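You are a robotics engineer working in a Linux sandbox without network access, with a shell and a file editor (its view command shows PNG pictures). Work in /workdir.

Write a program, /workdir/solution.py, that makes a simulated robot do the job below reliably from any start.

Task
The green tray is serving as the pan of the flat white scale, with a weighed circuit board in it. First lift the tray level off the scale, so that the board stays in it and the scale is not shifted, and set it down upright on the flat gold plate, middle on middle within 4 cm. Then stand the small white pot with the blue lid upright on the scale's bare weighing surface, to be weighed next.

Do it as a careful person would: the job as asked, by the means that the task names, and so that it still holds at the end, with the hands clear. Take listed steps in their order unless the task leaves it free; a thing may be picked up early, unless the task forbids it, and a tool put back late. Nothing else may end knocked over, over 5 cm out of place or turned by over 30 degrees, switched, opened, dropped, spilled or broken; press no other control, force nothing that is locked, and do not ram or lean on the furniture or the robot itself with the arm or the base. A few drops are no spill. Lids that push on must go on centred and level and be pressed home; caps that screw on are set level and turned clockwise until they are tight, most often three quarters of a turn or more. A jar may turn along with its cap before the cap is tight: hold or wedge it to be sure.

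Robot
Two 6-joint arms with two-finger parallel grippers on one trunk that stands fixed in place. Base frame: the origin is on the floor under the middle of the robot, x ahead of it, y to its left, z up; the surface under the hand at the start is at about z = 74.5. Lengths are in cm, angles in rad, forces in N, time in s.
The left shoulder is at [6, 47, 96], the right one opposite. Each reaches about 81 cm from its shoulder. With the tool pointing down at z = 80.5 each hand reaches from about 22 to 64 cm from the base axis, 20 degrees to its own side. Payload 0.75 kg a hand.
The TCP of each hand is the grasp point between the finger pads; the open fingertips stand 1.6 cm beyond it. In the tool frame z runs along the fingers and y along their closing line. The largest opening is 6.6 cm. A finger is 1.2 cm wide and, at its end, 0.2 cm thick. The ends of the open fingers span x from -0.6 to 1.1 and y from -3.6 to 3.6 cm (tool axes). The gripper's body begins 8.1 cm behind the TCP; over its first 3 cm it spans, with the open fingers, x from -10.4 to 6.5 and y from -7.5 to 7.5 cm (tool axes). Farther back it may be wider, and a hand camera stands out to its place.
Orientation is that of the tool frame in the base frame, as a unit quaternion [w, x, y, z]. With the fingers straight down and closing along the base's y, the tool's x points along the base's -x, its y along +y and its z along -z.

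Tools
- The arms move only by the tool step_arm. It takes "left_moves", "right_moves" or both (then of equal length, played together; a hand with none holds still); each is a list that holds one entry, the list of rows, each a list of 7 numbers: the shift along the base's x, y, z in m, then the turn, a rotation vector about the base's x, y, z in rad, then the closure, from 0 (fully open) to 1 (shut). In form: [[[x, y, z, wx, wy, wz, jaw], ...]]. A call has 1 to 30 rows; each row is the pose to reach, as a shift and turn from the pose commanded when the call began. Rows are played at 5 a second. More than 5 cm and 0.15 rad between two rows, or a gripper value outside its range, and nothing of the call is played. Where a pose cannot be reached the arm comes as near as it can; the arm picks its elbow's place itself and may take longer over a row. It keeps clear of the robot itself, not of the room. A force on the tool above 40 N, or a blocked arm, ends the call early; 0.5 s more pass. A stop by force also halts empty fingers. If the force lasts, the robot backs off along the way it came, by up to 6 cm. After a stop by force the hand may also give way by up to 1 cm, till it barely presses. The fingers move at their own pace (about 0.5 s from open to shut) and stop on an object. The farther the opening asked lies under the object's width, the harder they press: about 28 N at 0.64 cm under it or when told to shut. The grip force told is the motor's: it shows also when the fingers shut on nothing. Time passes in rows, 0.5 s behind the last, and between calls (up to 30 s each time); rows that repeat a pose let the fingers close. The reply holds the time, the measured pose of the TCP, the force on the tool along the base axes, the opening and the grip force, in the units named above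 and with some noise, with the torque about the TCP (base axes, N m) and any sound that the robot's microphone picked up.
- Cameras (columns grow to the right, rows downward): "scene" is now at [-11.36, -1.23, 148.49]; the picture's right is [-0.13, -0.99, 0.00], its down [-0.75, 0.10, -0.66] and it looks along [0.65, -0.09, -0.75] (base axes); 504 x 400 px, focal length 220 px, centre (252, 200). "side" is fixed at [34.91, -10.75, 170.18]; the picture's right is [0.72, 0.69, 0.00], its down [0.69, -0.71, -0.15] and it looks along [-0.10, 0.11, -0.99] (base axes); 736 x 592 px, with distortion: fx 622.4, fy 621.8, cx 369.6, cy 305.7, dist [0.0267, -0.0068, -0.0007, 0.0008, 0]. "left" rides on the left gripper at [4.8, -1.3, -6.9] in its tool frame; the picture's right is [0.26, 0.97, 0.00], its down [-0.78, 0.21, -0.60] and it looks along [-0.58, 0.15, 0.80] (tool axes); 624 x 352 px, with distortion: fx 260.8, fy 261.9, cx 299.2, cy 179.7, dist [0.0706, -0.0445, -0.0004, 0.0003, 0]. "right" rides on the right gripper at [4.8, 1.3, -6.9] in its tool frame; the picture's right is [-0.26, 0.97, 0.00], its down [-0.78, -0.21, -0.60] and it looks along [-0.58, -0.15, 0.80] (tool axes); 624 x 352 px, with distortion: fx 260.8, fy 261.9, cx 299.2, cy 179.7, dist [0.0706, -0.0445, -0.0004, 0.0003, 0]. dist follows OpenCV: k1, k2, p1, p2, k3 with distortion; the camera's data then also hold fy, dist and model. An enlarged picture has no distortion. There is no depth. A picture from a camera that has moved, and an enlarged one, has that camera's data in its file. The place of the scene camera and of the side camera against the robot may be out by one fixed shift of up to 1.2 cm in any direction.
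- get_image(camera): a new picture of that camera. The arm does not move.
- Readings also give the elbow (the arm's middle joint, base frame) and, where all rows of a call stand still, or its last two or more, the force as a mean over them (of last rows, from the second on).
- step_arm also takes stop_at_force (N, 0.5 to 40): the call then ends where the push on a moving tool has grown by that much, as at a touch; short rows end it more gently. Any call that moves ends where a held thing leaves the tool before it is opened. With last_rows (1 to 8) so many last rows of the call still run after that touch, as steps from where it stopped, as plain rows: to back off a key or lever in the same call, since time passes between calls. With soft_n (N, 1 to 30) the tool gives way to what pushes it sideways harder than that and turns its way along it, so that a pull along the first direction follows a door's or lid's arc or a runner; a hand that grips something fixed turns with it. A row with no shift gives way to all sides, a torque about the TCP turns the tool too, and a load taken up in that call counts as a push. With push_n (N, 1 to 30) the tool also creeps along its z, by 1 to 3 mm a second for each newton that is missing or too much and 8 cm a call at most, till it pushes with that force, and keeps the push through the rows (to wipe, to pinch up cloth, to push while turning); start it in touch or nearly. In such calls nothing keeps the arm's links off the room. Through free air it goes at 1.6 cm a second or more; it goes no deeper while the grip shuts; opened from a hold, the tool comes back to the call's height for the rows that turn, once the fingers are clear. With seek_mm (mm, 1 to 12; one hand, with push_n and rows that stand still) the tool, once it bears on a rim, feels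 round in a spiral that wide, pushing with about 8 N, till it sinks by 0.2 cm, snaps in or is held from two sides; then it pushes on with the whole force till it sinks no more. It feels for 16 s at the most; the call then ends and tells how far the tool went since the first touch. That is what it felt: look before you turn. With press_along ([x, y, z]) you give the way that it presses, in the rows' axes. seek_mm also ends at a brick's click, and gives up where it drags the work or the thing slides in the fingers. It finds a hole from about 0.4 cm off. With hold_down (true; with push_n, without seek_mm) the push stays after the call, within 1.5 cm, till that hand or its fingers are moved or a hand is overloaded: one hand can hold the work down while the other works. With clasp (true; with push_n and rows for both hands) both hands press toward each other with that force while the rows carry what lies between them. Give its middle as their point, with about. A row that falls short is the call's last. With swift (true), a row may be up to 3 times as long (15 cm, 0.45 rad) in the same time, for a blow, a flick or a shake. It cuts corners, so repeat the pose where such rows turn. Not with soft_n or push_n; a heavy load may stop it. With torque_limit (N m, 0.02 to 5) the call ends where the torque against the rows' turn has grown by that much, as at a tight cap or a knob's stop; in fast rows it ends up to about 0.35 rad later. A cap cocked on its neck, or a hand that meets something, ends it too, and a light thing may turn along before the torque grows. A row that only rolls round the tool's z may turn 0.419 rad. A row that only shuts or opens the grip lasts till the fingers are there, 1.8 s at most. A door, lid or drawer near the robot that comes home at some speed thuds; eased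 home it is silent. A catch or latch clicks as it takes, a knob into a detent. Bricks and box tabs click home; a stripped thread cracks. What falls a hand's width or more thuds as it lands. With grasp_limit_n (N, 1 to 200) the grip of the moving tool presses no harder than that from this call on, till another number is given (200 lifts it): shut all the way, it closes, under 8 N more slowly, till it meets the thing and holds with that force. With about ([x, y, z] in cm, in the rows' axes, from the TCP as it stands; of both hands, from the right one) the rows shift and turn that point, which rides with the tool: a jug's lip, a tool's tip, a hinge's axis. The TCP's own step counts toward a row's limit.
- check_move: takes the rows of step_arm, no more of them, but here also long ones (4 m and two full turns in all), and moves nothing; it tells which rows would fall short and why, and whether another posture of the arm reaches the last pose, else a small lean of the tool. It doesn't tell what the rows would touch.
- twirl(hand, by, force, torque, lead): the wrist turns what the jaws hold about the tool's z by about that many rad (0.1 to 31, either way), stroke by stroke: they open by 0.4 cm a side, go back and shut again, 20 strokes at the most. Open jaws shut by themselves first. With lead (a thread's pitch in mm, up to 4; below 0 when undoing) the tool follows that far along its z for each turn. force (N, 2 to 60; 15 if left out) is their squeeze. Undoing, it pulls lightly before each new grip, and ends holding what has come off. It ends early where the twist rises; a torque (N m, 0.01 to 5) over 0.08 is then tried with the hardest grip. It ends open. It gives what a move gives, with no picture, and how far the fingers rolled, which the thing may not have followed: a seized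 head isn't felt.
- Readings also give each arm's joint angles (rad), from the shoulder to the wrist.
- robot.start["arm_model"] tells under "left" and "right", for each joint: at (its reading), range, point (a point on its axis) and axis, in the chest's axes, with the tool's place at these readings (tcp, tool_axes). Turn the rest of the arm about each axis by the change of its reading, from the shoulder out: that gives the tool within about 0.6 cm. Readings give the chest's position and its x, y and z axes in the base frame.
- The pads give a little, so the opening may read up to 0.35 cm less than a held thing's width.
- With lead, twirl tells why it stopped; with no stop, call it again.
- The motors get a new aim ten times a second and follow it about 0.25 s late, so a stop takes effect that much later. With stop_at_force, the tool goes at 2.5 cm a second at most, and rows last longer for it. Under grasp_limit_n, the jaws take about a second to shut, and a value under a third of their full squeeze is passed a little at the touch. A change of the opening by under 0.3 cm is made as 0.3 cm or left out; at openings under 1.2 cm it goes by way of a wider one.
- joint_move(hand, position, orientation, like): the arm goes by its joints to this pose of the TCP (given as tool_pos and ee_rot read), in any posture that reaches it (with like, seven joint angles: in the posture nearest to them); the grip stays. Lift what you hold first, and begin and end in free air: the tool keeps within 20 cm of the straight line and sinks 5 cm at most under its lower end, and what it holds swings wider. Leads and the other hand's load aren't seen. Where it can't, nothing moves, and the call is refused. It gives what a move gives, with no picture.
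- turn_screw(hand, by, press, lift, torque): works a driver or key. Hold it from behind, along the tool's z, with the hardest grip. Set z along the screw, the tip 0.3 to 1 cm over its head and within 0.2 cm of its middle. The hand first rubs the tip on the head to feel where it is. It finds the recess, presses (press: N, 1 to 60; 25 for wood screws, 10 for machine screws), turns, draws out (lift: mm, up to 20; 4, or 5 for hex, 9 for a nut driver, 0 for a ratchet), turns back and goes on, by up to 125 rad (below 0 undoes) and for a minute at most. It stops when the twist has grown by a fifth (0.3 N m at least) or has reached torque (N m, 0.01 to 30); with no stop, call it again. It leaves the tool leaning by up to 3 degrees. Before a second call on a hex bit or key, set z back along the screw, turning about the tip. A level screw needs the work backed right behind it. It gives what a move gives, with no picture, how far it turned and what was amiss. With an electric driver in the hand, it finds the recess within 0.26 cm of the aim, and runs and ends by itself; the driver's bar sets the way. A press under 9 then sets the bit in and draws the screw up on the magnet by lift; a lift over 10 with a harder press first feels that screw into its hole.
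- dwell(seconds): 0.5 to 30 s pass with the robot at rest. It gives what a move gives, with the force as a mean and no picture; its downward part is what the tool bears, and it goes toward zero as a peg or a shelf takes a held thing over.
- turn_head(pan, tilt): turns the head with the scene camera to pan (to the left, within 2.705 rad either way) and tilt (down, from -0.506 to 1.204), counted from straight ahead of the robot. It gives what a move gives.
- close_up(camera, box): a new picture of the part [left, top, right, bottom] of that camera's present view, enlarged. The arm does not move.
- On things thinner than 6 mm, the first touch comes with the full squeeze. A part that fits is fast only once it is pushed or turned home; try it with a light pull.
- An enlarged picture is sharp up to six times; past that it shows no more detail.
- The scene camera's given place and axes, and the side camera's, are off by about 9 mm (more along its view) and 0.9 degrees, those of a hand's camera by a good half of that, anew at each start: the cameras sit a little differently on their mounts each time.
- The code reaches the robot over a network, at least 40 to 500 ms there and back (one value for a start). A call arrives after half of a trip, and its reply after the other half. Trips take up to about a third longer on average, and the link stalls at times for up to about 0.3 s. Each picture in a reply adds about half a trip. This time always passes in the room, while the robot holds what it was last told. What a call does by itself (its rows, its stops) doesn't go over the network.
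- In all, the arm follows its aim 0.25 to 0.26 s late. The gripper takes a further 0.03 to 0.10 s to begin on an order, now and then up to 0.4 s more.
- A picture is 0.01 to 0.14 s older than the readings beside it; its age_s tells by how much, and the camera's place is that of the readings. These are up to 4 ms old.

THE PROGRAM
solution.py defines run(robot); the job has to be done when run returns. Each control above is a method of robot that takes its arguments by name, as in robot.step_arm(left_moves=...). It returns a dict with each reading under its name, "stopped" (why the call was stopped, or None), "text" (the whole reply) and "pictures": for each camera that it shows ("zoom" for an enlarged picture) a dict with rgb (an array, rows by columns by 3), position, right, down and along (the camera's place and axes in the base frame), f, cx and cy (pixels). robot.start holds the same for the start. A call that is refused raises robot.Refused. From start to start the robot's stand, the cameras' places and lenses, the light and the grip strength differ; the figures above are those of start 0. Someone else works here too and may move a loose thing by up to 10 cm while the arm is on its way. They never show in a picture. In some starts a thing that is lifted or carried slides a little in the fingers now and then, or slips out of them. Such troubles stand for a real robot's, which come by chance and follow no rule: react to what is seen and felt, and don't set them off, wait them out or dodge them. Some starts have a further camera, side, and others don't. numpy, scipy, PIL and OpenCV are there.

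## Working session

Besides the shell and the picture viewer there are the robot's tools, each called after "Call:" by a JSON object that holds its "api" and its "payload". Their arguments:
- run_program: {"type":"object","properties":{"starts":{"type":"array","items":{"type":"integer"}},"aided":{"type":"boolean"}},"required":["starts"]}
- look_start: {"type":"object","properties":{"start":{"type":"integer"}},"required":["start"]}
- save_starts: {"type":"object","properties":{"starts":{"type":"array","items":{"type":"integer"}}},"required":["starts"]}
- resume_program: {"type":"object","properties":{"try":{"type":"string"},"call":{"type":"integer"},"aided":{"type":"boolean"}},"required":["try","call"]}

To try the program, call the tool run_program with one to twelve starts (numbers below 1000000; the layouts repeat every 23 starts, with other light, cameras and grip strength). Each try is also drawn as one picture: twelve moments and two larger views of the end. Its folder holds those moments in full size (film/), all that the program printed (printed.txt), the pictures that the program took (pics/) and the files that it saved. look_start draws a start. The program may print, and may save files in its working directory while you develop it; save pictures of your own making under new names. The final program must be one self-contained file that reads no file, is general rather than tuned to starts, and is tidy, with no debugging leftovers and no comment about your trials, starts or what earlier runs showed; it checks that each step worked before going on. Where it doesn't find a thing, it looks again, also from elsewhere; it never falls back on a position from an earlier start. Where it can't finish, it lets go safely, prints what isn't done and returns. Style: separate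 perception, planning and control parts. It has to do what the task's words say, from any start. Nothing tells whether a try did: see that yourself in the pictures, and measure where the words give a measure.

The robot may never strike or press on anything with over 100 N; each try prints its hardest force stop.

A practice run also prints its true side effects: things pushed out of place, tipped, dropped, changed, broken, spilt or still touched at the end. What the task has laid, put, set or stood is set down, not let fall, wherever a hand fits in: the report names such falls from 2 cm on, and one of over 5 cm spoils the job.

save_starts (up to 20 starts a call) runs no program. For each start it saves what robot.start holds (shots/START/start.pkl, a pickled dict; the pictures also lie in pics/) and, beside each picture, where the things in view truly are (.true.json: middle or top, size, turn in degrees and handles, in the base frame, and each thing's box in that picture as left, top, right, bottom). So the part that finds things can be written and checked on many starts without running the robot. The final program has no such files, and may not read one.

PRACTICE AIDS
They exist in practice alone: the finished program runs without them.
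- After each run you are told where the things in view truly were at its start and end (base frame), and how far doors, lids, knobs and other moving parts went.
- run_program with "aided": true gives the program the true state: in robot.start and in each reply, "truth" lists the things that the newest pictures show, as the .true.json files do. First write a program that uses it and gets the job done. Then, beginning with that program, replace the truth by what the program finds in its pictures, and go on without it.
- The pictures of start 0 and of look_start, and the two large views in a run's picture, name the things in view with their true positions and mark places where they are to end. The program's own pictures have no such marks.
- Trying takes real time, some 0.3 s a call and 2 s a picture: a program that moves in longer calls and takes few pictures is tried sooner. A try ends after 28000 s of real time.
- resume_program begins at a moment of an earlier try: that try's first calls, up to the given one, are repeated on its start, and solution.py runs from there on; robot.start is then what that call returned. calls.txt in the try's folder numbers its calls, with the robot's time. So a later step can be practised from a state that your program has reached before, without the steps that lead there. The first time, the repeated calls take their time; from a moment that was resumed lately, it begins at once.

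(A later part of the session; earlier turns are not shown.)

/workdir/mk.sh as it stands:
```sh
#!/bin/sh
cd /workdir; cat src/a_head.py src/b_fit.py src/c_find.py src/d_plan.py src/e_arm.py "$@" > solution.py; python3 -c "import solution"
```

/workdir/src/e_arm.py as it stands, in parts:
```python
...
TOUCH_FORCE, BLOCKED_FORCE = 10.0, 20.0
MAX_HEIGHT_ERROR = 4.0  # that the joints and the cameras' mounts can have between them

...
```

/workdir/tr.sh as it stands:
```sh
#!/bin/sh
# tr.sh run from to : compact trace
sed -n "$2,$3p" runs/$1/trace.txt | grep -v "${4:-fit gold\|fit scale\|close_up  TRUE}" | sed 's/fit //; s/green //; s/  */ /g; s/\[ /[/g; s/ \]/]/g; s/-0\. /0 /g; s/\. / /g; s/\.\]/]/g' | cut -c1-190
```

```bash
cd /workdir && for s in 3 5; do echo == $s; f=runs/016_start$s/trace.txt; for n in $(grep -n "PRANK slid" $f | cut -d: -f1); do ./tr.sh 016_start$s $((n-17)) $((n+2)) "fit gold\|fit scale" | cut -c1-170; done; done; python3 - <<'E'
import re,glob
for f in sorted(glob.glob('runs/016*/trace.txt')):
    t=open(f).read()
    print(f,'max tray tilt',max(float(x) for x in re.findall(r'TRUE tray \[[^\]]*\] y-?\d+ t(\S+)',t)),'pot',max(float(x) for x in re.findall(r'TRUE pot \[[^\]]*\] y-?\d+ t(\S+)',t)), re.findall(r'error \w+ (\[[^\]]*\])',t)[::2])
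E
```

```text
== 3
 21.0 r by [0 0 1.8] [0 0 -0] -> [43.48, -4.19, 82.2] [5.7 -5.5 -5.5] F[-2 -2 -10] w0.22 g33.5 TRUE tray [42.0, 5.1, 79.7] y-90 t1 z77.1
 tray zoom #10 [40.78 4.02 77.09] r[0 1.5 -0.6] s0.94 h0.14
 22.2 r by [0 0 0.8] [0 0 0] -> [43.68, -4.04, 83.38] [6.5 -6.2 -5.5] F[15 16 -6] w0.22 g32.8 TRUE tray [42.2, 5.3, 81.0] y-90 t0 z78.5
 tray zoom #11 [41 4.21 78.39] r[0.5 0.8 -0.6] s0.94 h0.14
 24.4 r by [-0.7 -4.9 -0.6] [0 0 0] -> [42.82, -8.84, 83.27] [6.7 -6.2 -5.3] F[17 18 -6] w0.22 g33.3 TRUE tray [41.3, 0.4, 80.9] y-90 t0 z78.4
 tray zoom #13 [40.09 -0.62 78.19] r[0.6 0.9 -0.1] s0.98 h0.17
 26.4 r by [-0.8 -4.9 -0.4] [0 0 -0] -> [42.03, -13.75, 83.34] [6.7 -5.9 -5.5] F[16 15 -5] w0.22 g33.1 TRUE tray [40.5, -4.5, 81.0] y-90 t0 z78.4
 tray zoom #15 [39.23 -5.6 78.27] r[0.2 1.2 -0.1] s0.97 h0.15
 28.1 r by [0 0 0] [0 0 0] -> [42.02, -13.78, 83.35] [6.7 -5.9 -5.5] F[14 14 -6] w0.22 g33.3 TRUE tray [40.5, -4.6, 81.0] y-90 t0 z78.4
 31.5 r by [1.5 9.6 -1.3] [0 0 -0] -> [43.84, -4.25, 83.29] [7.9 -7.7 -6] F[-17 -21 -0] w0.22 g33.6 TRUE tray [42.4, 5.1, 81.1] y-91 t2 z78.2
 32.7 r by [-0.3 0 -1.2] [-1 1 0] -> [43.54, -4.24, 82.14] [7 -6.3 -6.1] F[-14 -15 0] w0.22 g32.8 TRUE tray [42.1, 5.1, 79.8] y-91 t1 z77.2
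 33.9 r by [0 0 -0.9] [0 0 0] -> [43.51, -4.25, 81.38] [6.8 -6.2 -5.8] F[-10 -11 3] w0.22 g32.6 TRUE tray [42.0, 5.1, 79.0] y-90 t0 z76.5
 35.3 r by [0 0 0] [0 0 0] -> [43.51, -4.21, 81.39] [6.8 -6.3 -5.6] F[-13 -16 3] w3.41 g0.0 TRUE tray [42.0, 5.1, 78.8] y-90 t0 z76.3
 37.3 r by [-1.4 -0.8 7.4] [0 0 0] -> [42.27, -4.94, 86.94] [5.9 -5.6 -5.5] F[18 20 -3] w3.41 g0.0 
Looking again: the tray PRANK slid.
 40.5 r by [-9.7 -29 11.3] [-5 10 1] -> [32.88, -33.22, 100.13] [1.5 3.6 -4.8] F[14 8 2] w6.6 g0.0 
 tray zoom #18 [42.73 5.09 73.78] r[-1.4 3 -90.4] s0.69 h0.00
 get_image TRUE pot [36.8, 23.5, 79.6] y-90 t2 z77.1
 pot hand #54 [35.7 22.43 77.27] r[0.5 1.4 -0.1] s0.99 h0.00
 97.5 l by [1.3 -4.8 0.2] [0 0 -0] -> [38.93, 18.59, 84.66] [0 -15.9 -1.3] F[-10 12 2] w4.31 g16.2 TRUE pot [38.6, 18.3, 81.2] y-91 t1 z78.7
 pot hand #56 [37.69 17.14 78.9] r[-0.7 -1.5 -0.2] s1.00 h0.00
 99.6 l by [1.4 -5 -1.4] [1 2 -0] -> [40.3, 13.56, 83.13] [0.9 -13.6 -1.1] F[-12 14 1] w4.31 g16.2 TRUE pot [39.8, 13.3, 79.7] y-90 t2 z77.2
 pot hand #58 [38.78 12.22 77.36] r[0.3 1.5 -0] s1.00 h0.00
101.2 l by [0 0 0] [0 0 0] -> [40.32, 13.52, 83.15] [0.9 -13.6 -1.1] F[-10 12 2] w4.31 g16.3 
104.2 l by [1.8 -8.2 -0.6] [0 -1 -0] -> [42.15, 5.41, 82.35] [1 -13.9 -1.8] F[-12 19 1] w4.31 g16.4 TRUE pot [41.7, 5.2, 78.9] y-91 t2 z76.4
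105.2 l by [0 0 -0.4] [0 0 0] -> [42.14, 5.41, 82.18] [1 -13.9 -1.7] F[-9 12 5] w4.31 g16.5 TRUE pot [41.7, 5.2, 78.7] y-91 t2 z76.2
106.3 l by [0 0 -0.4] [0 0 0] -> [42.22, 5.28, 82.16] [0.9 -14.2 -1.7] F[-9 12 7] w4.31 g15.6 TRUE pot [41.7, 5.0, 78.7] y-91 t1 z76.3
107.3 l by [0 0 -0.4] [0 0 0] -> [42.34, 5.15, 82.13] [0.5 -14.5 -1.7] F[-11 15 11] w4.31 g15.6 TRUE pot [41.9, 4.9, 78.7] y-91 t1 z76.3
108.3 l by [0 0 0.7] [0 0 0] -> [42.31, 5.19, 82.15] [0.8 -14.5 -1.6] F[-13 17 3] w4.31 g15.6 TRUE pot [41.8, 4.9, 78.7] y-91 t1 z76.3
109.7 l by [0 0 0] [0 0 0] -> [42.28, 5.19, 82.03] [0.8 -14.2 -1.8] F[-8 12 3] w6.6 g0.1 TRUE pot [41.8, 5.0, 78.7] y-91 t0 z76.3
111.5 l by [-1.6 -0.1 6.3] [0 0 0] -> [40.51, 5.63, 85.78] [2.9 -12.6 -1.8] F[1 0 -9] w6.6 g0.1 
Looking again: the pot PRANK slid.
112.7 l by [0 0 3.6] [0 0 0] -> [40.71, 5.35, 89.36] [3 -12.6 -2] F[0 0 -8] w6.6 g0.0 
115.9 l by [-9.6 30 9] [-3 13 2] -> [31.41, 34.66, 100.78] [-1.9 -1.1 0.1] F[13 -7 2] w6.6 g0.0 
== 5
 29.2 r by [-0.7 -4.9 -0.5] [0 0 0] -> [35.56, -12.37, 84.45] [6.7 -0.8 1] F[12 16 -6] w0.22 g31.3 TRUE tray [35.6, -4.2, 81.4] y-91 t0 z78.9
 tray zoom #15 [33.76 -4.52 80.38] r[-0.4 1.4 -0.4] s1.00 h0.18
 31.5 r by [-0.6 -4.9 -0.7] [0 0 1] -> [35.03, -17.15, 84.01] [6.8 -0.9 1.6] F[13 13 -6] w0.22 g31.1 TRUE tray [35.0, -9.0, 81.0] y-90 t0 z78.5
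 close_up TRUE tray [35.0, -9.0, 81.1] y-90 t0 z78.5
 tray zoom #17 [33.16 -9.27 80.05] r[-0.2 1.3 0.2] s1.00 h0.17
 33.4 r by [0 0 0] [0 0 0] -> [35.01, -17.18, 84.02] [6.8 -0.9 1.6] F[11 11 -5] w0.22 g31.2 TRUE tray [34.9, -9.0, 81.1] y-90 t0 z78.5
 36.1 r by [-1 -7 -1.1] [0 0 -0] -> [33.95, -24.03, 83.32] [6.8 -0.9 1.8] F[12 10 -7] w0.22 g31.0 TRUE tray [33.8, -15.8, 80.4] y-90 t0 z77.9
 37.5 r by [0 0 -2] [0 0 0] -> [34.43, -23.91, 82.67] [7.9 -2.6 2] F[3 2 5] w0.22 g31.1 TRUE tray [34.4, -15.7, 79.9] y-90 t2 z77.0
 39.0 r by [0 0 -2] [0 0 0] -> [34.43, -23.89, 80.69] [7.9 -2.5 2.1] F[2 2 5] w0.22 g31.0 TRUE tray [34.4, -15.7, 78.0] y-90 t2 z75.0
 40.1 r by [0 0 -0.4] [0 0 0] -> [34.49, -23.85, 80.32] [8.1 -2.8 2] F[3 3 8] w0.22 g30.9 TRUE tray [34.4, -15.7, 77.6] y-90 t2 z74.7
 41.1 r by [0 0 -0.4] [0 0 0] -> [34.57, -23.82, 80.12] [8.3 -3 1.9] F[1 1 12] w0.22 g30.6 TRUE tray [34.5, -15.6, 77.4] y-90 t2 z74.6
 42.2 r by [0 0 -0.4] [0 0 0] -> [34.6, -23.79, 80.11] [8.4 -3.1 2.1] F[-1 -1 19] w0.22 g31.6 TRUE tray [34.5, -15.6, 77.4] y-90 t1 z74.6
 43.2 r by [0 0 0.7] [0 0 0] -> [34.6, -23.85, 80.12] [8.3 -3 2.1] F[1 0 4] w0.22 g31.0 TRUE tray [34.5, -15.6, 77.5] y-90 t2 z74.6
 45.1 r by [0 0 0] [0 0 0] -> [34.6, -23.87, 80.12] [8.1 -3.1 2.1] F[3 2 1] w3.43 g0.1 TRUE tray [34.5, -15.6, 77.2] y-90 t1 z74.6
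 47.2 r by [-0.1 -1.1 7.5] [0 0 0] -> [33.66, -25.3, 86.2] [6.8 -0.7 1.7] F[-2 0 -11] w3.43 g0.1 
Looking again: the tray PRANK slid.
 49.1 r by [-2 -8.2 10.9] [-7 -1 -1] -> [31.83, -33.21, 97.19] [0.7 -1.8 1.5] F[-1 2 -10] w6.6 g0.0 
 tray zoom #20 [34.81 -17.6 73.22] r[-3.1 1.2 -90] s0.85 h0.00
 73.6 l by [1.2 -5 -1.1] [1 1 -1] -> [35.72, 12.46, 83.28] [0.9 2.2 -2.5] F[-11 14 0] w4.31 g17.6 TRUE pot [35.4, 13.0, 80.1] y-93 t3 z77.6
 pot hand #37 [33.51 12.67 78.96] r[-0.3 1 0.5] s1.00 h0.00
 75.8 l by [1 -4.9 0] [0 0 -0] -> [36.68, 7.6, 83.39] [0.7 2.5 -3] F[-13 17 1] w4.31 g17.2 TRUE pot [36.4, 8.2, 80.2] y-94 t3 z77.7
 pot hand #39 [34.41 7.79 79.07] r[-0.5 1.8 0.5] s1.00 h0.00
 close_up TRUE pot [36.4, 8.1, 80.2] y-94 t3 z77.7
 77.7 l by [0 0 0] [0 0 0] -> [36.69, 7.56, 83.4] [0.7 2.5 -3] F[-10 14 -0] w4.31 g17.6 
 79.4 l by [0.6 -3 -0.8] [0 -1 -0] -> [37.14, 4.75, 82.4] [0.3 2.1 -3.4] F[-14 20 0] w4.31 g17.2 TRUE pot [36.9, 5.3, 79.2] y-94 t2 z76.7
 80.5 l by [0 0 -0.4] [0 0 0] -> [37.14, 4.76, 82.01] [0.7 2.4 -3.4] F[-11 16 2] w4.31 g17.5 TRUE pot [36.9, 5.3, 78.8] y-94 t3 z76.3
 81.5 l by [0 0 -0.4] [0 0 0] -> [37.27, 4.57, 81.92] [0.1 1.9 -3.4] F[-3 5 5] w4.31 g17.5 TRUE pot [37.0, 5.1, 78.7] y-94 t2 z76.2
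 82.6 l by [0 0 -0.4] [0 0 0] -> [37.3, 4.49, 81.92] [0 1.8 -3.4] F[-4 7 10] w4.31 g18.1 TRUE pot [37.1, 5.0, 78.7] y-94 t2 z76.2
 83.7 l by [0 0 -0.4] [0 0 0] -> [37.39, 4.38, 81.9] [-0.2 1.5 -3.4] F[-6 9 13] w4.31 g17.5 TRUE pot [37.2, 4.9, 78.7] y-94 t2 z76.2
 84.7 l by [0 0 0.7] [0 0 0] -> [37.39, 4.38, 81.92] [-0.2 1.5 -3.4] F[-10 13 4] w4.31 g17.6 
 86.6 l by [0 0 0] [0 0 0] -> [37.45, 4.37, 81.92] [-0.2 1.4 -3.4] F[-1 2 -0] w6.6 g0.0 TRUE pot [37.2, 4.9, 78.7] y-94 t0 z76.3
 88.5 l by [0.2 0 6.4] [0 0 0] -> [37.09, 4.86, 85.57] [2.3 3.6 -3.6] F[0 0 -9] w6.6 g0.0 
Looking again: the pot PRANK slid.
 91.7 l by [-5.2 29 11.6] [-2 -4 4] -> [32.59, 33.07, 99.57] [-1.9 -1 0.1] F[12 -7 0] w6.6 g0.1 
 tray zoom #42 [34.81 -17.59 73.22] r[-3.2 1.2 -90] s0.85 h0.00
runs/016_start1/trace.txt max tray tilt 2.0 pot 3.0 ['[0.91 0.27 0.77]', '[1.09 0.59 0.6 ]', '[1.38 0.56 0.58]', '[1.32 0.5  0.56]']
runs/016_start3/trace.txt max tray tilt 2.0 pot 2.0 ['[-2.6   0.29  0.36]', '[-1.4  -0.07  0.15]', '[-1.02 -1.72  0.38]']
runs/016_start5/trace.txt max tray tilt 2.0 pot 3.0 ['[-1.54 -0.35  1.45]', '[-2.3   0.25  1.21]']
runs/016_start7/trace.txt max tray tilt 2.0 pot 6.0 ['[-1.13 -1.7  -0.45]', '[-0.65 -2.97 -0.69]', '[-0.53 -3.18 -0.73]']
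runs/016_start8/trace.txt max tray tilt 3.0 pot 2.0 ['[0.16 0.55 2.85]', '[0.21 0.59 2.77]', '[0.15 0.68 2.47]']
```

```bash
cd /workdir && sed -i 's/^MAX_HEIGHT_ERROR = 4.0/MAX_HEIGHT_ERROR = 4.5/' src/e_arm.py && ./mk.sh && awk 'length>100' solution.py; grep -c "" solution.py; grep -n "PRANK\|_Spy\|pickle\|truth" solution.py; md5sum solution.py
```

```text
983
34bb9e4c5ff981423068db67c5f2bef0  solution.py
```

Call:
{"api": "run_program", "payload": {"starts": [230,231,232,233,234,235,236,237,238,239,245,250]}}

```text
start 230: the program ran to its end; ended at 85 s after 104 calls; force stops 0; side effects: none; picture: runs/017_start230/film.png
truly, at the start (base frame, cm): green parts tray middle [42.0, 5.0, 78.8], turned -90.0 degrees; build plate middle [37.0, -16.0, 74.8], turned -90.0 degrees; parcel desiccant pot middle [37.0, 23.0, 76.9], turned -90.0 degrees; parts scale pan top [41.8, 5.0, 76.3], turned -90.0 degrees; parts scale middle [40.0, 5.0, 75.4], turned -90.0 degrees; desiccant pot lid middle [37.0, 23.0, 78.9], turned -90.0 degrees; circuit board middle [42.0, 5.0, 77.4], turned -90.0 degrees; parts scale tare button middle [31.4, -0.5, 76.4], slid to -0.0 (shut 0.0, open 0.2); small casing middle [59.0, 20.0, 76.8], turned -86.0 degrees; small casing middle [60.0, 10.0, 76.8], turned -99.0 degrees; second brass insert of the right prepared casing middle [57.0, 31.4, 76.0], slid to 0.0 (shut 0.0, open 0.5); vented lid middle [58.0, -0.5, 74.7], turned -97.0 degrees; prepared casing middle [59.0, 35.5, 76.8], turned 3.0 degrees
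truly, at the end (base frame, cm): green parts tray middle [39.0, -16.1, 77.2], turned -90.0 degrees; build plate middle [37.0, -16.0, 74.8], turned -90.0 degrees; parcel desiccant pot middle [42.1, 4.2, 78.7], turned -90.0 degrees; parts scale pan top [41.8, 5.0, 76.3], turned -90.0 degrees; parts scale middle [40.0, 5.0, 75.4], turned -90.0 degrees; circuit board middle [38.9, -16.2, 75.8], turned -90.0 degrees; desiccant pot lid middle [42.1, 4.2, 80.7], turned -90.0 degrees; second brass insert of the right prepared casing middle [57.0, 31.4, 76.0], slid to 0.0 (shut 0.0, open 0.5); rough large casing middle [60.1, -27.1, 78.5], turned 93.0 degrees; sanding block middle [57.0, -45.0, 76.0], turned -5.0 degrees; prepared casing middle [59.0, 35.5, 76.8], turned 3.0 degrees; parts scale tare button middle [31.4, -0.5, 76.4], slid to -0.0 (shut 0.0, open 0.2); small casing middle [59.0, 20.0, 76.8], turned -86.0 degrees; prepared casing middle [58.5, 50.5, 76.8], turned -2.0 degrees
truly, parts that move: parts scale tare button slides from 0 (shut) to 2 (open) mm: -0 at the start, -0 to -0 on the way, -0 at the end; second brass insert of the right prepared casing slides from 0 (shut) to 5 (open) mm: 0 at the start, 0 to 0 on the way, 0 at the end; first brass insert of the right prepared casing slides from 0 (shut) to 5 (open) mm: 0 at the start, 0 to 0 on the way, 0 at the end
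Done: the tray is on the gold plate and the pot stands on the scale.

start 231: the program ran to its end; ended at 91 s after 103 calls; force stops 0; side effects: none; picture: runs/017_start231/film.png
truly, at the start (base frame, cm): green parts tray middle [42.0, 10.0, 78.8], turned -90.0 degrees; build plate middle [37.0, -11.0, 74.8], turned -90.0 degrees; parcel desiccant pot middle [37.0, 28.0, 76.9], turned -90.0 degrees; parts scale pan top [41.8, 10.0, 76.3], turned -90.0 degrees; parts scale middle [40.0, 10.0, 75.4], turned -90.0 degrees; parts scale tare button middle [31.4, 4.5, 76.4], slid to -0.0 (shut 0.0, open 0.2); desiccant pot lid middle [37.0, 28.0, 78.9], turned -90.0 degrees; circuit board middle [42.0, 10.0, 77.4], turned -90.0 degrees; vented lid middle [58.0, 4.5, 74.7], turned -97.0 degrees; vented lid middle [61.0, -4.5, 74.7], turned -101.0 degrees; small casing middle [59.0, 25.0, 76.8], turned -86.0 degrees; prepared casing middle [59.0, 40.5, 76.8], turned 3.0 degrees; rough large casing middle [60.2, -22.0, 78.5], turned 93.0 degrees; small casing middle [60.0, 15.0, 76.8], turned -99.0 degrees; prepared casing middle [58.5, 55.5, 76.8], turned -2.0 degrees; rubber stamp middle [74.5, -7.5, 78.4], turned -90.0 degrees
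truly, at the end (base frame, cm): green parts tray middle [39.1, -11.6, 77.2], turned -90.0 degrees; build plate middle [37.0, -11.0, 74.8], turned -90.0 degrees; parcel desiccant pot middle [42.1, 9.3, 78.7], turned -88.0 degrees; parts scale pan top [41.8, 10.0, 76.3], turned -90.0 degrees; parts scale middle [40.0, 10.0, 75.4], turned -90.0 degrees; desiccant pot lid middle [42.1, 9.3, 80.7], turned -88.0 degrees; circuit board middle [39.0, -11.7, 75.8], turned -90.0 degrees; sanding block middle [57.0, -40.0, 76.0], turned -5.0 degrees; parts scale tare button middle [31.4, 4.5, 76.4], slid to -0.0 (shut 0.0, open 0.2); rough large casing middle [60.2, -22.0, 78.5], turned 93.0 degrees; prepared casing middle [59.0, 40.5, 76.8], turned 3.0 degrees; small casing middle [59.0, 25.0, 76.8], turned -86.0 degrees; small casing middle [60.0, 15.0, 76.8], turned -99.0 degrees; wiping cloth middle [60.4, -55.4, 74.8], its own corners [[55.0, -50.5, 74.6], [54.8, -51.0, 74.8], [55.1, -51.1, 75.0], [55.3, -50.6, 75.2]], 27% lying open; prepared casing middle [58.5, 55.5, 76.8], turned -2.0 degrees
truly, parts that move: parts scale tare button slides from 0 (shut) to 2 (open) mm: -0 at the start, -0 to -0 on the way, -0 at the end
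Done: the tray is on the gold plate and the pot stands on the scale.

start 232: the program ran to its end; ended at 81 s after 105 calls; force stops 0; side effects: none; picture: runs/017_start232/film.png
truly, at the start (base frame, cm): green parts tray middle [37.0, 5.0, 78.8], turned -90.0 degrees; build plate middle [32.0, -16.0, 74.8], turned -90.0 degrees; parcel desiccant pot middle [32.0, 23.0, 76.9], turned -90.0 degrees; parts scale pan top [36.8, 5.0, 76.3], turned -90.0 degrees; parts scale middle [35.0, 5.0, 75.4], turned -90.0 degrees; desiccant pot lid middle [32.0, 23.0, 78.9], turned -90.0 degrees; parts scale tare button middle [26.4, -0.5, 76.4], slid to -0.0 (shut 0.0, open 0.2); circuit board middle [37.0, 5.0, 77.4], turned -90.0 degrees; small casing middle [54.0, 20.0, 76.8], turned -86.0 degrees; prepared casing middle [54.0, 35.5, 76.8], turned 3.0 degrees; small casing middle [55.0, 10.0, 76.8], turned -99.0 degrees; vented lid middle [53.0, -0.5, 74.7], turned -97.0 degrees; vented lid middle [56.0, -9.5, 74.7], turned -101.0 degrees; rough large casing middle [55.1, -27.1, 78.5], turned 93.0 degrees; vented lid middle [71.0, 21.0, 79.2], turned -2.0 degrees; prepared casing middle [53.5, 50.5, 76.8], turned -2.0 degrees
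truly, at the end (base frame, cm): green parts tray middle [33.8, -15.9, 77.2], turned -90.0 degrees; build plate middle [32.0, -16.0, 74.8], turned -90.0 degrees; parcel desiccant pot middle [36.6, 4.3, 78.7], turned -91.0 degrees; parts scale pan top [36.8, 5.0, 76.3], turned -90.0 degrees; parts scale middle [35.0, 5.0, 75.4], turned -90.0 degrees; circuit board middle [33.8, -16.0, 75.8], turned -90.0 degrees; rough large casing middle [55.1, -27.1, 78.5], turned 93.0 degrees; sanding block middle [52.0, -45.0, 76.0], turned -5.0 degrees; prepared casing middle [54.0, 35.5, 76.8], turned 3.0 degrees; desiccant pot lid middle [36.6, 4.3, 80.7], turned -91.0 degrees; small casing middle [54.0, 20.0, 76.8], turned -86.0 degrees; prepared casing middle [53.5, 50.5, 76.8], turned -2.0 degrees; small casing middle [55.0, 10.0, 76.8], turned -99.0 degrees; parts scale tare button middle [26.4, -0.5, 76.4], slid to -0.0 (shut 0.0, open 0.2); vented lid middle [56.0, -9.5, 74.7], turned -101.0 degrees; wiping cloth middle [55.4, -60.5, 74.8], its own corners [[50.0, -55.5, 74.6], [49.8, -56.0, 74.8], [50.0, -56.1, 75.0], [50.3, -55.7, 75.2]], 27% lying open
truly, parts that move: parts scale tare button slides from 0 (shut) to 2 (open) mm: -0 at the start, -0 to -0 on the way, -0 at the end
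Done: the tray is on the gold plate and the pot stands on the scale.

start 233: the program ran to its end; ended at 113 s after 100 calls; force stops 0; side effects: none; picture: runs/017_start233/film.png
truly, at the start (base frame, cm): green parts tray middle [42.0, 5.0, 78.8], turned -90.0 degrees; build plate middle [37.0, -16.0, 74.8], turned -90.0 degrees; parcel desiccant pot middle [37.0, 23.0, 76.9], turned -90.0 degrees; parts scale pan top [41.8, 5.0, 76.3], turned -90.0 degrees; parts scale middle [40.0, 5.0, 75.4], turned -90.0 degrees; parts scale tare button middle [31.4, -0.5, 76.4], slid to -0.0 (shut 0.0, open 0.2); desiccant pot lid middle [37.0, 23.0, 78.9], turned -90.0 degrees; circuit board middle [42.0, 5.0, 77.4], turned -90.0 degrees; vented lid middle [58.0, -0.5, 74.7], turned -97.0 degrees; vented lid middle [61.0, -9.5, 74.7], turned -101.0 degrees; small casing middle [59.0, 20.0, 76.8], turned -86.0 degrees; small casing middle [60.0, 10.0, 76.8], turned -99.0 degrees; rough large casing middle [60.2, -27.0, 78.5], turned 93.0 degrees; prepared casing middle [59.0, 35.5, 76.8], turned 3.0 degrees
truly, at the end (base frame, cm): green parts tray middle [38.9, -16.0, 77.2], turned -90.0 degrees; build plate middle [37.0, -16.0, 74.8], turned -90.0 degrees; parcel desiccant pot middle [41.6, 4.6, 78.7], turned -90.0 degrees; parts scale pan top [41.8, 5.0, 76.3], turned -90.0 degrees; parts scale middle [40.0, 5.0, 75.4], turned -90.0 degrees; circuit board middle [38.9, -16.0, 75.8], turned -90.0 degrees; rough large casing middle [60.2, -27.0, 78.5], turned 93.0 degrees; sanding block middle [57.0, -45.0, 76.0], turned -5.0 degrees; prepared casing middle [59.0, 35.5, 76.8], turned 3.0 degrees; desiccant pot lid middle [41.6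, 4.6, 80.7], turned -90.0 degrees; parts scale tare button middle [31.4, -0.5, 76.4], slid to -0.0 (shut 0.0, open 0.2); prepared casing middle [58.5, 50.5, 76.8], turned -2.0 degrees; small casing middle [59.0, 20.0, 76.8], turned -86.0 degrees; vented lid middle [61.0, -9.5, 74.7], turned -101.0 degrees
truly, parts that move: parts scale tare button slides from 0 (shut) to 2 (open) mm: -0 at the start, -0 to -0 on the way, -0 at the end; first brass insert of the right prepared casing slides from 0 (shut) to 5 (open) mm: 0 at the start, 0 to 0 on the way, 0 at the end
Done: the tray is on the gold plate and the pot stands on the scale.

start 234: the program ran to its end; ended at 100 s after 104 calls; force stops 0; side effects: none; picture: runs/017_start234/film.png
truly, at the start (base frame, cm): green parts tray middle [42.0, 10.0, 78.8], turned -90.0 degrees; build plate middle [37.0, -11.0, 74.8], turned -90.0 degrees; parcel desiccant pot middle [37.0, 28.0, 76.9], turned -90.0 degrees; parts scale pan top [41.8, 10.0, 76.3], turned -90.0 degrees; parts scale middle [40.0, 10.0, 75.4], turned -90.0 degrees; desiccant pot lid middle [37.0, 28.0, 78.9], turned -90.0 degrees; parts scale tare button middle [31.4, 4.5, 76.4], slid to -0.0 (shut 0.0, open 0.2); circuit board middle [42.0, 10.0, 77.4], turned -90.0 degrees; small casing middle [59.0, 25.0, 76.8], turned -86.0 degrees; prepared casing middle [59.0, 40.5, 76.8], turned 3.0 degrees; small casing middle [60.0, 15.0, 76.8], turned -99.0 degrees; rough large casing middle [60.2, -22.0, 78.5], turned 93.0 degrees; vented lid middle [58.0, 4.5, 74.7], turned -97.0 degrees; vented lid middle [61.0, -4.5, 74.7], turned -101.0 degrees
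truly, at the end (base frame, cm): green parts tray middle [39.2, -10.9, 77.2], turned -90.0 degrees; build plate middle [37.0, -11.0, 74.8], turned -90.0 degrees; parcel desiccant pot middle [42.2, 9.5, 78.7], turned -95.0 degrees; parts scale pan top [41.8, 10.0, 76.3], turned -90.0 degrees; parts scale middle [40.0, 10.0, 75.4], turned -90.0 degrees; circuit board middle [39.2, -11.1, 75.8], turned -90.0 degrees; desiccant pot lid middle [42.2, 9.5, 80.7], turned -95.0 degrees; sanding block middle [57.0, -40.0, 76.0], turned -5.0 degrees; parts scale tare button middle [31.4, 4.5, 76.4], slid to -0.0 (shut 0.0, open 0.2); prepared casing middle [59.0, 40.5, 76.8], turned 3.0 degrees; rough large casing middle [60.2, -22.0, 78.5], turned 93.0 degrees; small casing middle [59.0, 25.0, 76.8], turned -86.0 degrees; small casing middle [60.0, 15.0, 76.8], turned -99.0 degrees; prepared casing middle [58.5, 55.5, 76.8], turned -2.0 degrees; wiping cloth middle [60.4, -55.4, 74.8], its own corners [[55.0, -50.5, 74.6], [54.8, -51.0, 74.8], [55.1, -51.1, 75.0], [55.3, -50.6, 75.2]], 27% lying open
truly, parts that move: parts scale tare button slides from 0 (shut) to 2 (open) mm: -0 at the start, -0 to -0 on the way, -0 at the end
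Done: the tray is on the gold plate and the pot stands on the scale.

start 235: the program ran to its end; ended at 121 s after 101 calls; force stops 0; side effects: none; picture: runs/017_start235/film.png
truly, at the start (base frame, cm): green parts tray middle [37.0, 5.0, 78.8], turned -90.0 degrees; build plate middle [32.0, -16.0, 74.8], turned -90.0 degrees; parcel desiccant pot middle [32.0, 23.0, 76.9], turned -90.0 degrees; parts scale pan top [36.8, 5.0, 76.3], turned -90.0 degrees; parts scale middle [35.0, 5.0, 75.4], turned -90.0 degrees; parts scale tare button middle [26.4, -0.5, 76.4], slid to -0.0 (shut 0.0, open 0.2); circuit board middle [37.0, 5.0, 77.4], turned -90.0 degrees; desiccant pot lid middle [32.0, 23.0, 78.9], turned -90.0 degrees; vented lid middle [53.0, -0.5, 74.7], turned -97.0 degrees; vented lid middle [56.0, -9.5, 74.7], turned -101.0 degrees; small casing middle [55.0, 10.0, 76.8], turned -99.0 degrees; rough large casing middle [55.2, -27.0, 78.5], turned 93.0 degrees; small casing middle [54.0, 20.0, 76.8], turned -86.0 degrees; prepared casing middle [54.0, 35.5, 76.8], turned 3.0 degrees; rubber stamp middle [69.5, -12.5, 78.4], turned -90.0 degrees; first brass insert of the right prepared casing middle [56.0, 39.6, 76.0], slid to 0.0 (shut 0.0, open 0.5)
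truly, at the end (base frame, cm): green parts tray middle [33.7, -16.2, 77.2], turned -90.0 degrees; build plate middle [32.0, -16.0, 74.8], turned -90.0 degrees; parcel desiccant pot middle [37.4, 4.6, 78.7], turned -91.0 degrees; parts scale pan top [36.8, 5.0, 76.3], turned -90.0 degrees; parts scale middle [35.0, 5.0, 75.4], turned -90.0 degrees; circuit board middle [33.7, -16.1, 75.8], turned -90.0 degrees; rough large casing middle [55.2, -27.0, 78.5], turned 93.0 degrees; prepared casing middle [54.0, 35.5, 76.8], turned 3.0 degrees; sanding block middle [52.0, -45.0, 76.0], turned -5.0 degrees; desiccant pot lid middle [37.4, 4.6, 80.7], turned -91.0 degrees; small casing middle [54.0, 20.0, 76.8], turned -86.0 degrees; prepared casing middle [53.5, 50.5, 76.8], turned -2.0 degrees; parts scale tare button middle [26.4, -0.5, 76.4], slid to -0.0 (shut 0.0, open 0.2); small casing middle [55.0, 10.0, 76.8], turned -99.0 degrees; vented lid middle [56.0, -9.5, 74.7], turned -101.0 degrees; wiping cloth middle [55.4, -60.4, 74.8], its own corners [[50.0, -55.5, 74.6], [49.8, -56.0, 74.8], [50.1, -56.1, 75.0], [50.3, -55.6, 75.2]], 27% lying open
truly, parts that move: parts scale tare button slides from 0 (shut) to 2 (open) mm: -0 at the start, -0 to -0 on the way, -0 at the end; first brass insert of the right prepared casing slides from 0 (shut) to 5 (open) mm: 0 at the start, 0 to 0 on the way, 0 at the end
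Done: the tray is on the gold plate and the pot stands on the scale.

start 236: the program ran to its end; ended at 135 s after 104 calls; force stops 0; side effects: none; picture: runs/017_start236/film.png
truly, at the start (base frame, cm): green parts tray middle [42.0, 5.0, 78.8], turned -90.0 degrees; build plate middle [37.0, -16.0, 74.8], turned -90.0 degrees; parcel desiccant pot middle [37.0, 23.0, 76.9], turned -90.0 degrees; parts scale pan top [41.8, 5.0, 76.3], turned -90.0 degrees; parts scale middle [40.0, 5.0, 75.4], turned -90.0 degrees; desiccant pot lid middle [37.0, 23.0, 78.9], turned -90.0 degrees; parts scale tare button middle [31.4, -0.5, 76.4], slid to -0.0 (shut 0.0, open 0.2); circuit board middle [42.0, 5.0, 77.4], turned -90.0 degrees; small casing middle [59.0, 20.0, 76.8], turned -86.0 degrees; small casing middle [60.0, 10.0, 76.8], turned -99.0 degrees; vented lid middle [58.0, -0.5, 74.7], turned -97.0 degrees; prepared casing middle [59.0, 35.5, 76.8], turned 3.0 degrees; vented lid middle [61.0, -9.5, 74.7], turned -101.0 degrees; rough large casing middle [60.2, -27.0, 78.5], turned 93.0 degrees; vented lid middle [76.0, 21.0, 79.2], turned -2.0 degrees; prepared casing middle [58.5, 50.5, 76.8], turned -2.0 degrees
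truly, at the end (base frame, cm): green parts tray middle [39.0, -15.9, 77.2], turned -90.0 degrees; build plate middle [37.0, -16.0, 74.8], turned -90.0 degrees; parcel desiccant pot middle [41.9, 4.3, 78.7], turned -95.0 degrees; parts scale pan top [41.8, 5.0, 76.3], turned -90.0 degrees; parts scale middle [40.0, 5.0, 75.4], turned -90.0 degrees; circuit board middle [39.0, -15.9, 75.8], turned -90.0 degrees; rough large casing middle [60.2, -27.0, 78.5], turned 93.0 degrees; sanding block middle [57.0, -45.0, 76.0], turned -5.0 degrees; desiccant pot lid middle [41.9, 4.3, 80.7], turned -95.0 degrees; prepared casing middle [59.0, 35.5, 76.8], turned 3.0 degrees; small casing middle [59.0, 20.0, 76.8], turned -86.0 degrees; parts scale tare button middle [31.4, -0.5, 76.4], slid to -0.0 (shut 0.0, open 0.2); prepared casing middle [58.5, 50.5, 76.8], turned -2.0 degrees; small casing middle [60.0, 10.0, 76.8], turned -99.0 degrees; vented lid middle [61.0, -9.5, 74.7], turned -101.0 degrees
truly, parts that move: parts scale tare button slides from 0 (shut) to 2 (open) mm: -0 at the start, -0 to -0 on the way, -0 at the end
Done: the tray is on the gold plate and the pot stands on the scale.

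start 237: the program ran to its end; ended at 104 s after 105 calls; force stops 0; side effects: none; picture: runs/017_start237/film.png
truly, at the start (base frame, cm): green parts tray middle [42.0, 10.0, 78.8], turned -90.0 degrees; build plate middle [37.0, -11.0, 74.8], turned -90.0 degrees; parcel desiccant pot middle [37.0, 28.0, 76.9], turned -90.0 degrees; parts scale pan top [41.8, 10.0, 76.3], turned -90.0 degrees; parts scale middle [40.0, 10.0, 75.4], turned -90.0 degrees; parts scale tare button middle [31.4, 4.5, 76.4], slid to -0.0 (shut 0.0, open 0.2); desiccant pot lid middle [37.0, 28.0, 78.9], turned -90.0 degrees; circuit board middle [42.0, 10.0, 77.4], turned -90.0 degrees; small casing middle [59.0, 25.0, 76.8], turned -86.0 degrees; vented lid middle [58.0, 4.5, 74.7], turned -97.0 degrees; vented lid middle [61.0, -4.5, 74.7], turned -101.0 degrees; prepared casing middle [59.0, 40.5, 76.8], turned 3.0 degrees; small casing middle [60.0, 15.0, 76.8], turned -99.0 degrees; rough large casing middle [60.2, -22.0, 78.5], turned 93.0 degrees; vented lid middle [76.0, 26.0, 79.2], turned -2.0 degrees; prepared casing middle [58.5, 55.5, 76.8], turned -2.0 degrees
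truly, at the end (base frame, cm): green parts tray middle [38.8, -11.3, 77.2], turned -90.0 degrees; build plate middle [37.0, -11.0, 74.8], turned -90.0 degrees; parcel desiccant pot middle [42.1, 9.4, 78.7], turned -89.0 degrees; parts scale pan top [41.8, 10.0, 76.3], turned -90.0 degrees; parts scale middle [40.0, 10.0, 75.4], turned -90.0 degrees; desiccant pot lid middle [42.1, 9.4, 80.7], turned -89.0 degrees; circuit board middle [38.8, -11.4, 75.8], turned -90.0 degrees; parts scale tare button middle [31.4, 4.5, 76.4], slid to -0.0 (shut 0.0, open 0.2); sanding block middle [57.0, -40.0, 76.0], turned -5.0 degrees; small casing middle [59.0, 25.0, 76.8], turned -86.0 degrees; prepared casing middle [59.0, 40.5, 76.8], turned 3.0 degrees; rough large casing middle [60.2, -22.0, 78.5], turned 93.0 degrees; small casing middle [60.0, 15.0, 76.8], turned -99.0 degrees; prepared casing middle [58.5, 55.5, 76.8], turned -2.0 degrees; wiping cloth middle [60.4, -55.4, 74.8], its own corners [[55.0, -50.5, 74.6], [54.8, -51.0, 74.8], [55.1, -51.1, 75.0], [55.3, -50.6, 75.2]], 27% lying open; vented lid middle [58.0, 4.5, 74.7], turned -97.0 degrees
truly, parts that move: parts scale tare button slides from 0 (shut) to 2 (open) mm: -0 at the start, -0 to -0 on the way, -0 at the end
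Done: the tray is on the gold plate and the pot stands on the scale.

start 238: the program ran to its end; ended at 133 s after 102 calls; force stops 0; side effects: none; picture: runs/017_start238/film.png
truly, at the start (base frame, cm): green parts tray middle [37.0, 5.0, 78.8], turned -90.0 degrees; build plate middle [32.0, -16.0, 74.8], turned -90.0 degrees; parcel desiccant pot middle [32.0, 23.0, 76.9], turned -90.0 degrees; parts scale pan top [36.8, 5.0, 76.3], turned -90.0 degrees; parts scale middle [35.0, 5.0, 75.4], turned -90.0 degrees; desiccant pot lid middle [32.0, 23.0, 78.9], turned -90.0 degrees; parts scale tare button middle [26.4, -0.5, 76.4], slid to -0.0 (shut 0.0, open 0.2); small casing middle [54.0, 20.0, 76.8], turned -86.0 degrees; circuit board middle [37.0, 5.0, 77.4], turned -90.0 degrees; prepared casing middle [54.0, 35.5, 76.8], turned 3.0 degrees; small casing middle [55.0, 10.0, 76.8], turned -99.0 degrees; vented lid middle [53.0, -0.5, 74.7], turned -97.0 degrees; vented lid middle [56.0, -9.5, 74.7], turned -101.0 degrees; rough large casing middle [55.2, -27.0, 78.5], turned 93.0 degrees; prepared casing middle [53.5, 50.5, 76.8], turned -2.0 degrees; press power switch middle [70.5, 33.7, 79.0], turned to -12.0 degrees (shut -12.0, open 12.0)
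truly, at the end (base frame, cm): green parts tray middle [33.9, -16.0, 77.2], turned -90.0 degrees; build plate middle [32.0, -16.0, 74.8], turned -90.0 degrees; parcel desiccant pot middle [37.2, 4.6, 78.7], turned -92.0 degrees; parts scale pan top [36.8, 5.0, 76.3], turned -90.0 degrees; parts scale middle [35.0, 5.0, 75.4], turned -90.0 degrees; circuit board middle [33.9, -16.0, 75.8], turned -90.0 degrees; rough large casing middle [55.2, -27.0, 78.5], turned 93.0 degrees; sanding block middle [52.0, -45.0, 76.0], turned -5.0 degrees; prepared casing middle [54.0, 35.5, 76.8], turned 3.0 degrees; desiccant pot lid middle [37.2, 4.6, 80.7], turned -92.0 degrees; small casing middle [54.0, 20.0, 76.8], turned -86.0 degrees; prepared casing middle [53.5, 50.5, 76.8], turned -2.0 degrees; parts scale tare button middle [26.4, -0.5, 76.4], slid to -0.0 (shut 0.0, open 0.2); small casing middle [55.0, 10.0, 76.8], turned -99.0 degrees; vented lid middle [56.0, -9.5, 74.7], turned -101.0 degrees
truly, parts that move: parts scale tare button slides from 0 (shut) to 2 (open) mm: -0 at the start, -0 to -0 on the way, -0 at the end; press power switch turns from -12 (shut) to 12 (open) degrees: -12 at the start, -12 to -12 on the way, -12 at the end
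Done: the tray is on the gold plate and the pot stands on the scale.

start 239: the program ran to its end; ended at 86 s after 102 calls; force stops 0; side effects: none; picture: runs/017_start239/film.png
truly, at the start (base frame, cm): green parts tray middle [42.0, 10.0, 78.8], turned -90.0 degrees; build plate middle [37.0, -11.0, 74.8], turned -90.0 degrees; parcel desiccant pot middle [37.0, 28.0, 76.9], turned -90.0 degrees; parts scale pan top [41.8, 10.0, 76.3], turned -90.0 degrees; parts scale middle [40.0, 10.0, 75.4], turned -90.0 degrees; parts scale tare button middle [31.4, 4.5, 76.4], slid to -0.0 (shut 0.0, open 0.2); desiccant pot lid middle [37.0, 28.0, 78.9], turned -90.0 degrees; circuit board middle [42.0, 10.0, 77.4], turned -90.0 degrees; second brass insert of the right prepared casing middle [57.0, 36.4, 76.0], slid to 0.0 (shut 0.0, open 0.5); vented lid middle [58.0, 4.5, 74.7], turned -97.0 degrees; small casing middle [59.0, 25.0, 76.8], turned -86.0 degrees; vented lid middle [61.0, -4.5, 74.7], turned -101.0 degrees; prepared casing middle [59.0, 40.5, 76.8], turned 3.0 degrees; rough large casing middle [60.2, -22.0, 78.5], turned 93.0 degrees; small casing middle [60.0, 15.0, 76.8], turned -99.0 degrees; prepared casing middle [58.5, 55.5, 76.8], turned -2.0 degrees
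truly, at the end (base frame, cm): green parts tray middle [38.9, -11.5, 77.2], turned -91.0 degrees; build plate middle [37.0, -11.0, 74.8], turned -90.0 degrees; parcel desiccant pot middle [41.7, 9.4, 78.7], turned -90.0 degrees; parts scale pan top [41.8, 10.0, 76.3], turned -90.0 degrees; parts scale middle [40.0, 10.0, 75.4], turned -90.0 degrees; desiccant pot lid middle [41.7, 9.4, 80.7], turned -90.0 degrees; circuit board middle [38.9, -11.5, 75.8], turned -91.0 degrees; sanding block middle [57.0, -40.0, 76.0], turned -5.0 degrees; second brass insert of the right prepared casing middle [57.0, 36.4, 76.0], slid to 0.0 (shut 0.0, open 0.5); parts scale tare button middle [31.4, 4.5, 76.4], slid to -0.0 (shut 0.0, open 0.2); rough large casing middle [60.2, -22.0, 78.5], turned 93.0 degrees; prepared casing middle [59.0, 40.5, 76.8], turned 3.0 degrees; small casing middle [59.0, 25.0, 76.8], turned -86.0 degrees; small casing middle [60.0, 15.0, 76.8], turned -99.0 degrees; prepared casing middle [58.5, 55.5, 76.8], turned -2.0 degrees; wiping cloth middle [60.4, -55.4, 74.8], its own corners [[55.0, -50.5, 74.6], [54.8, -51.0, 74.8], [55.1, -51.1, 75.0], [55.3, -50.6, 75.2]], 27% lying open
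truly, parts that move: parts scale tare button slides from 0 (shut) to 2 (open) mm: -0 at the start, -0 to -0 on the way, -0 at the end; second brass insert of the right prepared casing slides from 0 (shut) to 5 (open) mm: 0 at the start, 0 to 0 on the way, 0 at the end
Done: the tray is on the gold plate and the pot stands on the scale.

start 245: the program ran to its end; ended at 78 s after 103 calls; force stops 0; side effects: none; picture: runs/017_start245/film.png
truly, at the start (base frame, cm): green parts tray middle [37.0, 5.0, 78.8], turned -90.0 degrees; build plate middle [32.0, -16.0, 74.8], turned -90.0 degrees; parcel desiccant pot middle [32.0, 23.0, 76.9], turned -90.0 degrees; parts scale pan top [36.8, 5.0, 76.3], turned -90.0 degrees; parts scale middle [35.0, 5.0, 75.4], turned -90.0 degrees; desiccant pot lid middle [32.0, 23.0, 78.9], turned -90.0 degrees; circuit board middle [37.0, 5.0, 77.4], turned -90.0 degrees; parts scale tare button middle [26.4, -0.5, 76.4], slid to -0.0 (shut 0.0, open 0.2); rough large casing middle [55.1, -27.1, 78.5], turned 93.0 degrees; small casing middle [54.0, 20.0, 76.8], turned -86.0 degrees; vented lid middle [53.0, -0.5, 74.7], turned -97.0 degrees; vented lid middle [56.0, -9.5, 74.7], turned -101.0 degrees; small casing middle [55.0, 10.0, 76.8], turned -99.0 degrees; prepared casing middle [54.0, 35.5, 76.8], turned 3.0 degrees
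truly, at the end (base frame, cm): green parts tray middle [33.8, -16.3, 77.2], turned -90.0 degrees; build plate middle [32.0, -16.0, 74.8], turned -90.0 degrees; parcel desiccant pot middle [37.0, 4.6, 78.7], turned -87.0 degrees; parts scale pan top [36.8, 5.0, 76.3], turned -90.0 degrees; parts scale middle [35.0, 5.0, 75.4], turned -90.0 degrees; circuit board middle [33.8, -16.3, 75.8], turned -90.0 degrees; rough large casing middle [55.1, -27.1, 78.5], turned 93.0 degrees; prepared casing middle [54.0, 35.5, 76.8], turned 3.0 degrees; sanding block middle [52.0, -45.0, 76.0], turned -5.0 degrees; prepared casing middle [53.5, 50.5, 76.8], turned -2.0 degrees; small casing middle [54.0, 20.0, 76.8], turned -86.0 degrees; desiccant pot lid middle [37.0, 4.6, 80.7], turned -87.0 degrees; parts scale tare button middle [26.4, -0.5, 76.4], slid to -0.0 (shut 0.0, open 0.2); vented lid middle [56.0, -9.5, 74.7], turned -101.0 degrees; small casing middle [55.0, 10.0, 76.8], turned -99.0 degrees; wiping cloth middle [55.4, -60.5, 74.8], its own corners [[50.0, -55.5, 74.6], [49.8, -56.0, 74.8], [50.0, -56.1, 75.0], [50.3, -55.7, 75.2]], 27% lying open
truly, parts that move: parts scale tare button slides from 0 (shut) to 2 (open) mm: -0 at the start, -0 to -0 on the way, -0 at the end; press power switch turns from -12 (shut) to 12 (open) degrees: -12 at the start, -12 to -12 on the way, -12 at the end
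Done: the tray is on the gold plate and the pot stands on the scale.

start 250: the program ran to its end; ended at 90 s after 102 calls; force stops 0; side effects: none; picture: runs/017_start250/film.png
truly, at the start (base frame, cm): green parts tray middle [37.0, 5.0, 78.8], turned -90.0 degrees; build plate middle [32.0, -16.0, 74.8], turned -90.0 degrees; parcel desiccant pot middle [32.0, 23.0, 76.9], turned -90.0 degrees; parts scale pan top [36.8, 5.0, 76.3], turned -90.0 degrees; parts scale middle [35.0, 5.0, 75.4], turned -90.0 degrees; parts scale tare button middle [26.4, -0.5, 76.4], slid to -0.0 (shut 0.0, open 0.2); desiccant pot lid middle [32.0, 23.0, 78.9], turned -90.0 degrees; circuit board middle [37.0, 5.0, 77.4], turned -90.0 degrees; vented lid middle [53.0, -0.5, 74.7], turned -97.0 degrees; vented lid middle [56.0, -9.5, 74.7], turned -101.0 degrees; rough large casing middle [55.1, -27.1, 78.5], turned 93.0 degrees; small casing middle [54.0, 20.0, 76.8], turned -86.0 degrees; small casing middle [55.0, 10.0, 76.8], turned -99.0 degrees; prepared casing middle [54.0, 35.5, 76.8], turned 3.0 degrees; rubber stamp middle [69.5, -12.5, 78.4], turned -90.0 degrees
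truly, at the end (base frame, cm): green parts tray middle [33.9, -16.0, 77.2], turned -90.0 degrees; build plate middle [32.0, -16.0, 74.8], turned -90.0 degrees; parcel desiccant pot middle [36.8, 4.4, 78.7], turned -88.0 degrees; parts scale pan top [36.8, 5.0, 76.3], turned -90.0 degrees; parts scale middle [35.0, 5.0, 75.4], turned -90.0 degrees; circuit board middle [33.9, -15.8, 75.8], turned -90.0 degrees; rough large casing middle [55.1, -27.1, 78.5], turned 93.0 degrees; sanding block middle [52.0, -45.0, 76.0], turned -5.0 degrees; prepared casing middle [54.0, 35.5, 76.8], turned 3.0 degrees; desiccant pot lid middle [36.8, 4.4, 80.7], turned -88.0 degrees; small casing middle [54.0, 20.0, 76.8], turned -86.0 degrees; prepared casing middle [53.5, 50.5, 76.8], turned -2.0 degrees; parts scale tare button middle [26.4, -0.5, 76.4], slid to -0.0 (shut 0.0, open 0.2); small casing middle [55.0, 10.0, 76.8], turned -99.0 degrees; vented lid middle [56.0, -9.5, 74.7], turned -101.0 degrees; wiping cloth middle [55.4, -60.5, 74.8], its own corners [[50.0, -55.5, 74.6], [49.8, -56.0, 74.8], [50.0, -56.1, 75.0], [50.3, -55.7, 75.2]], 27% lying open
truly, parts that move: parts scale tare button slides from 0 (shut) to 2 (open) mm: -0 at the start, -0 to -0 on the way, -0 at the end
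Done: the tray is on the gold plate and the pot stands on the scale.
```

```bash
cd /workdir && md5sum solution.py runs/017_start250/solution.py && ls runs | tail -3
```

```text
34bb9e4c5ff981423068db67c5f2bef0  solution.py
34bb9e4c5ff981423068db67c5f2bef0  runs/017_start250/solution.py
017_start239
017_start245
017_start250
```

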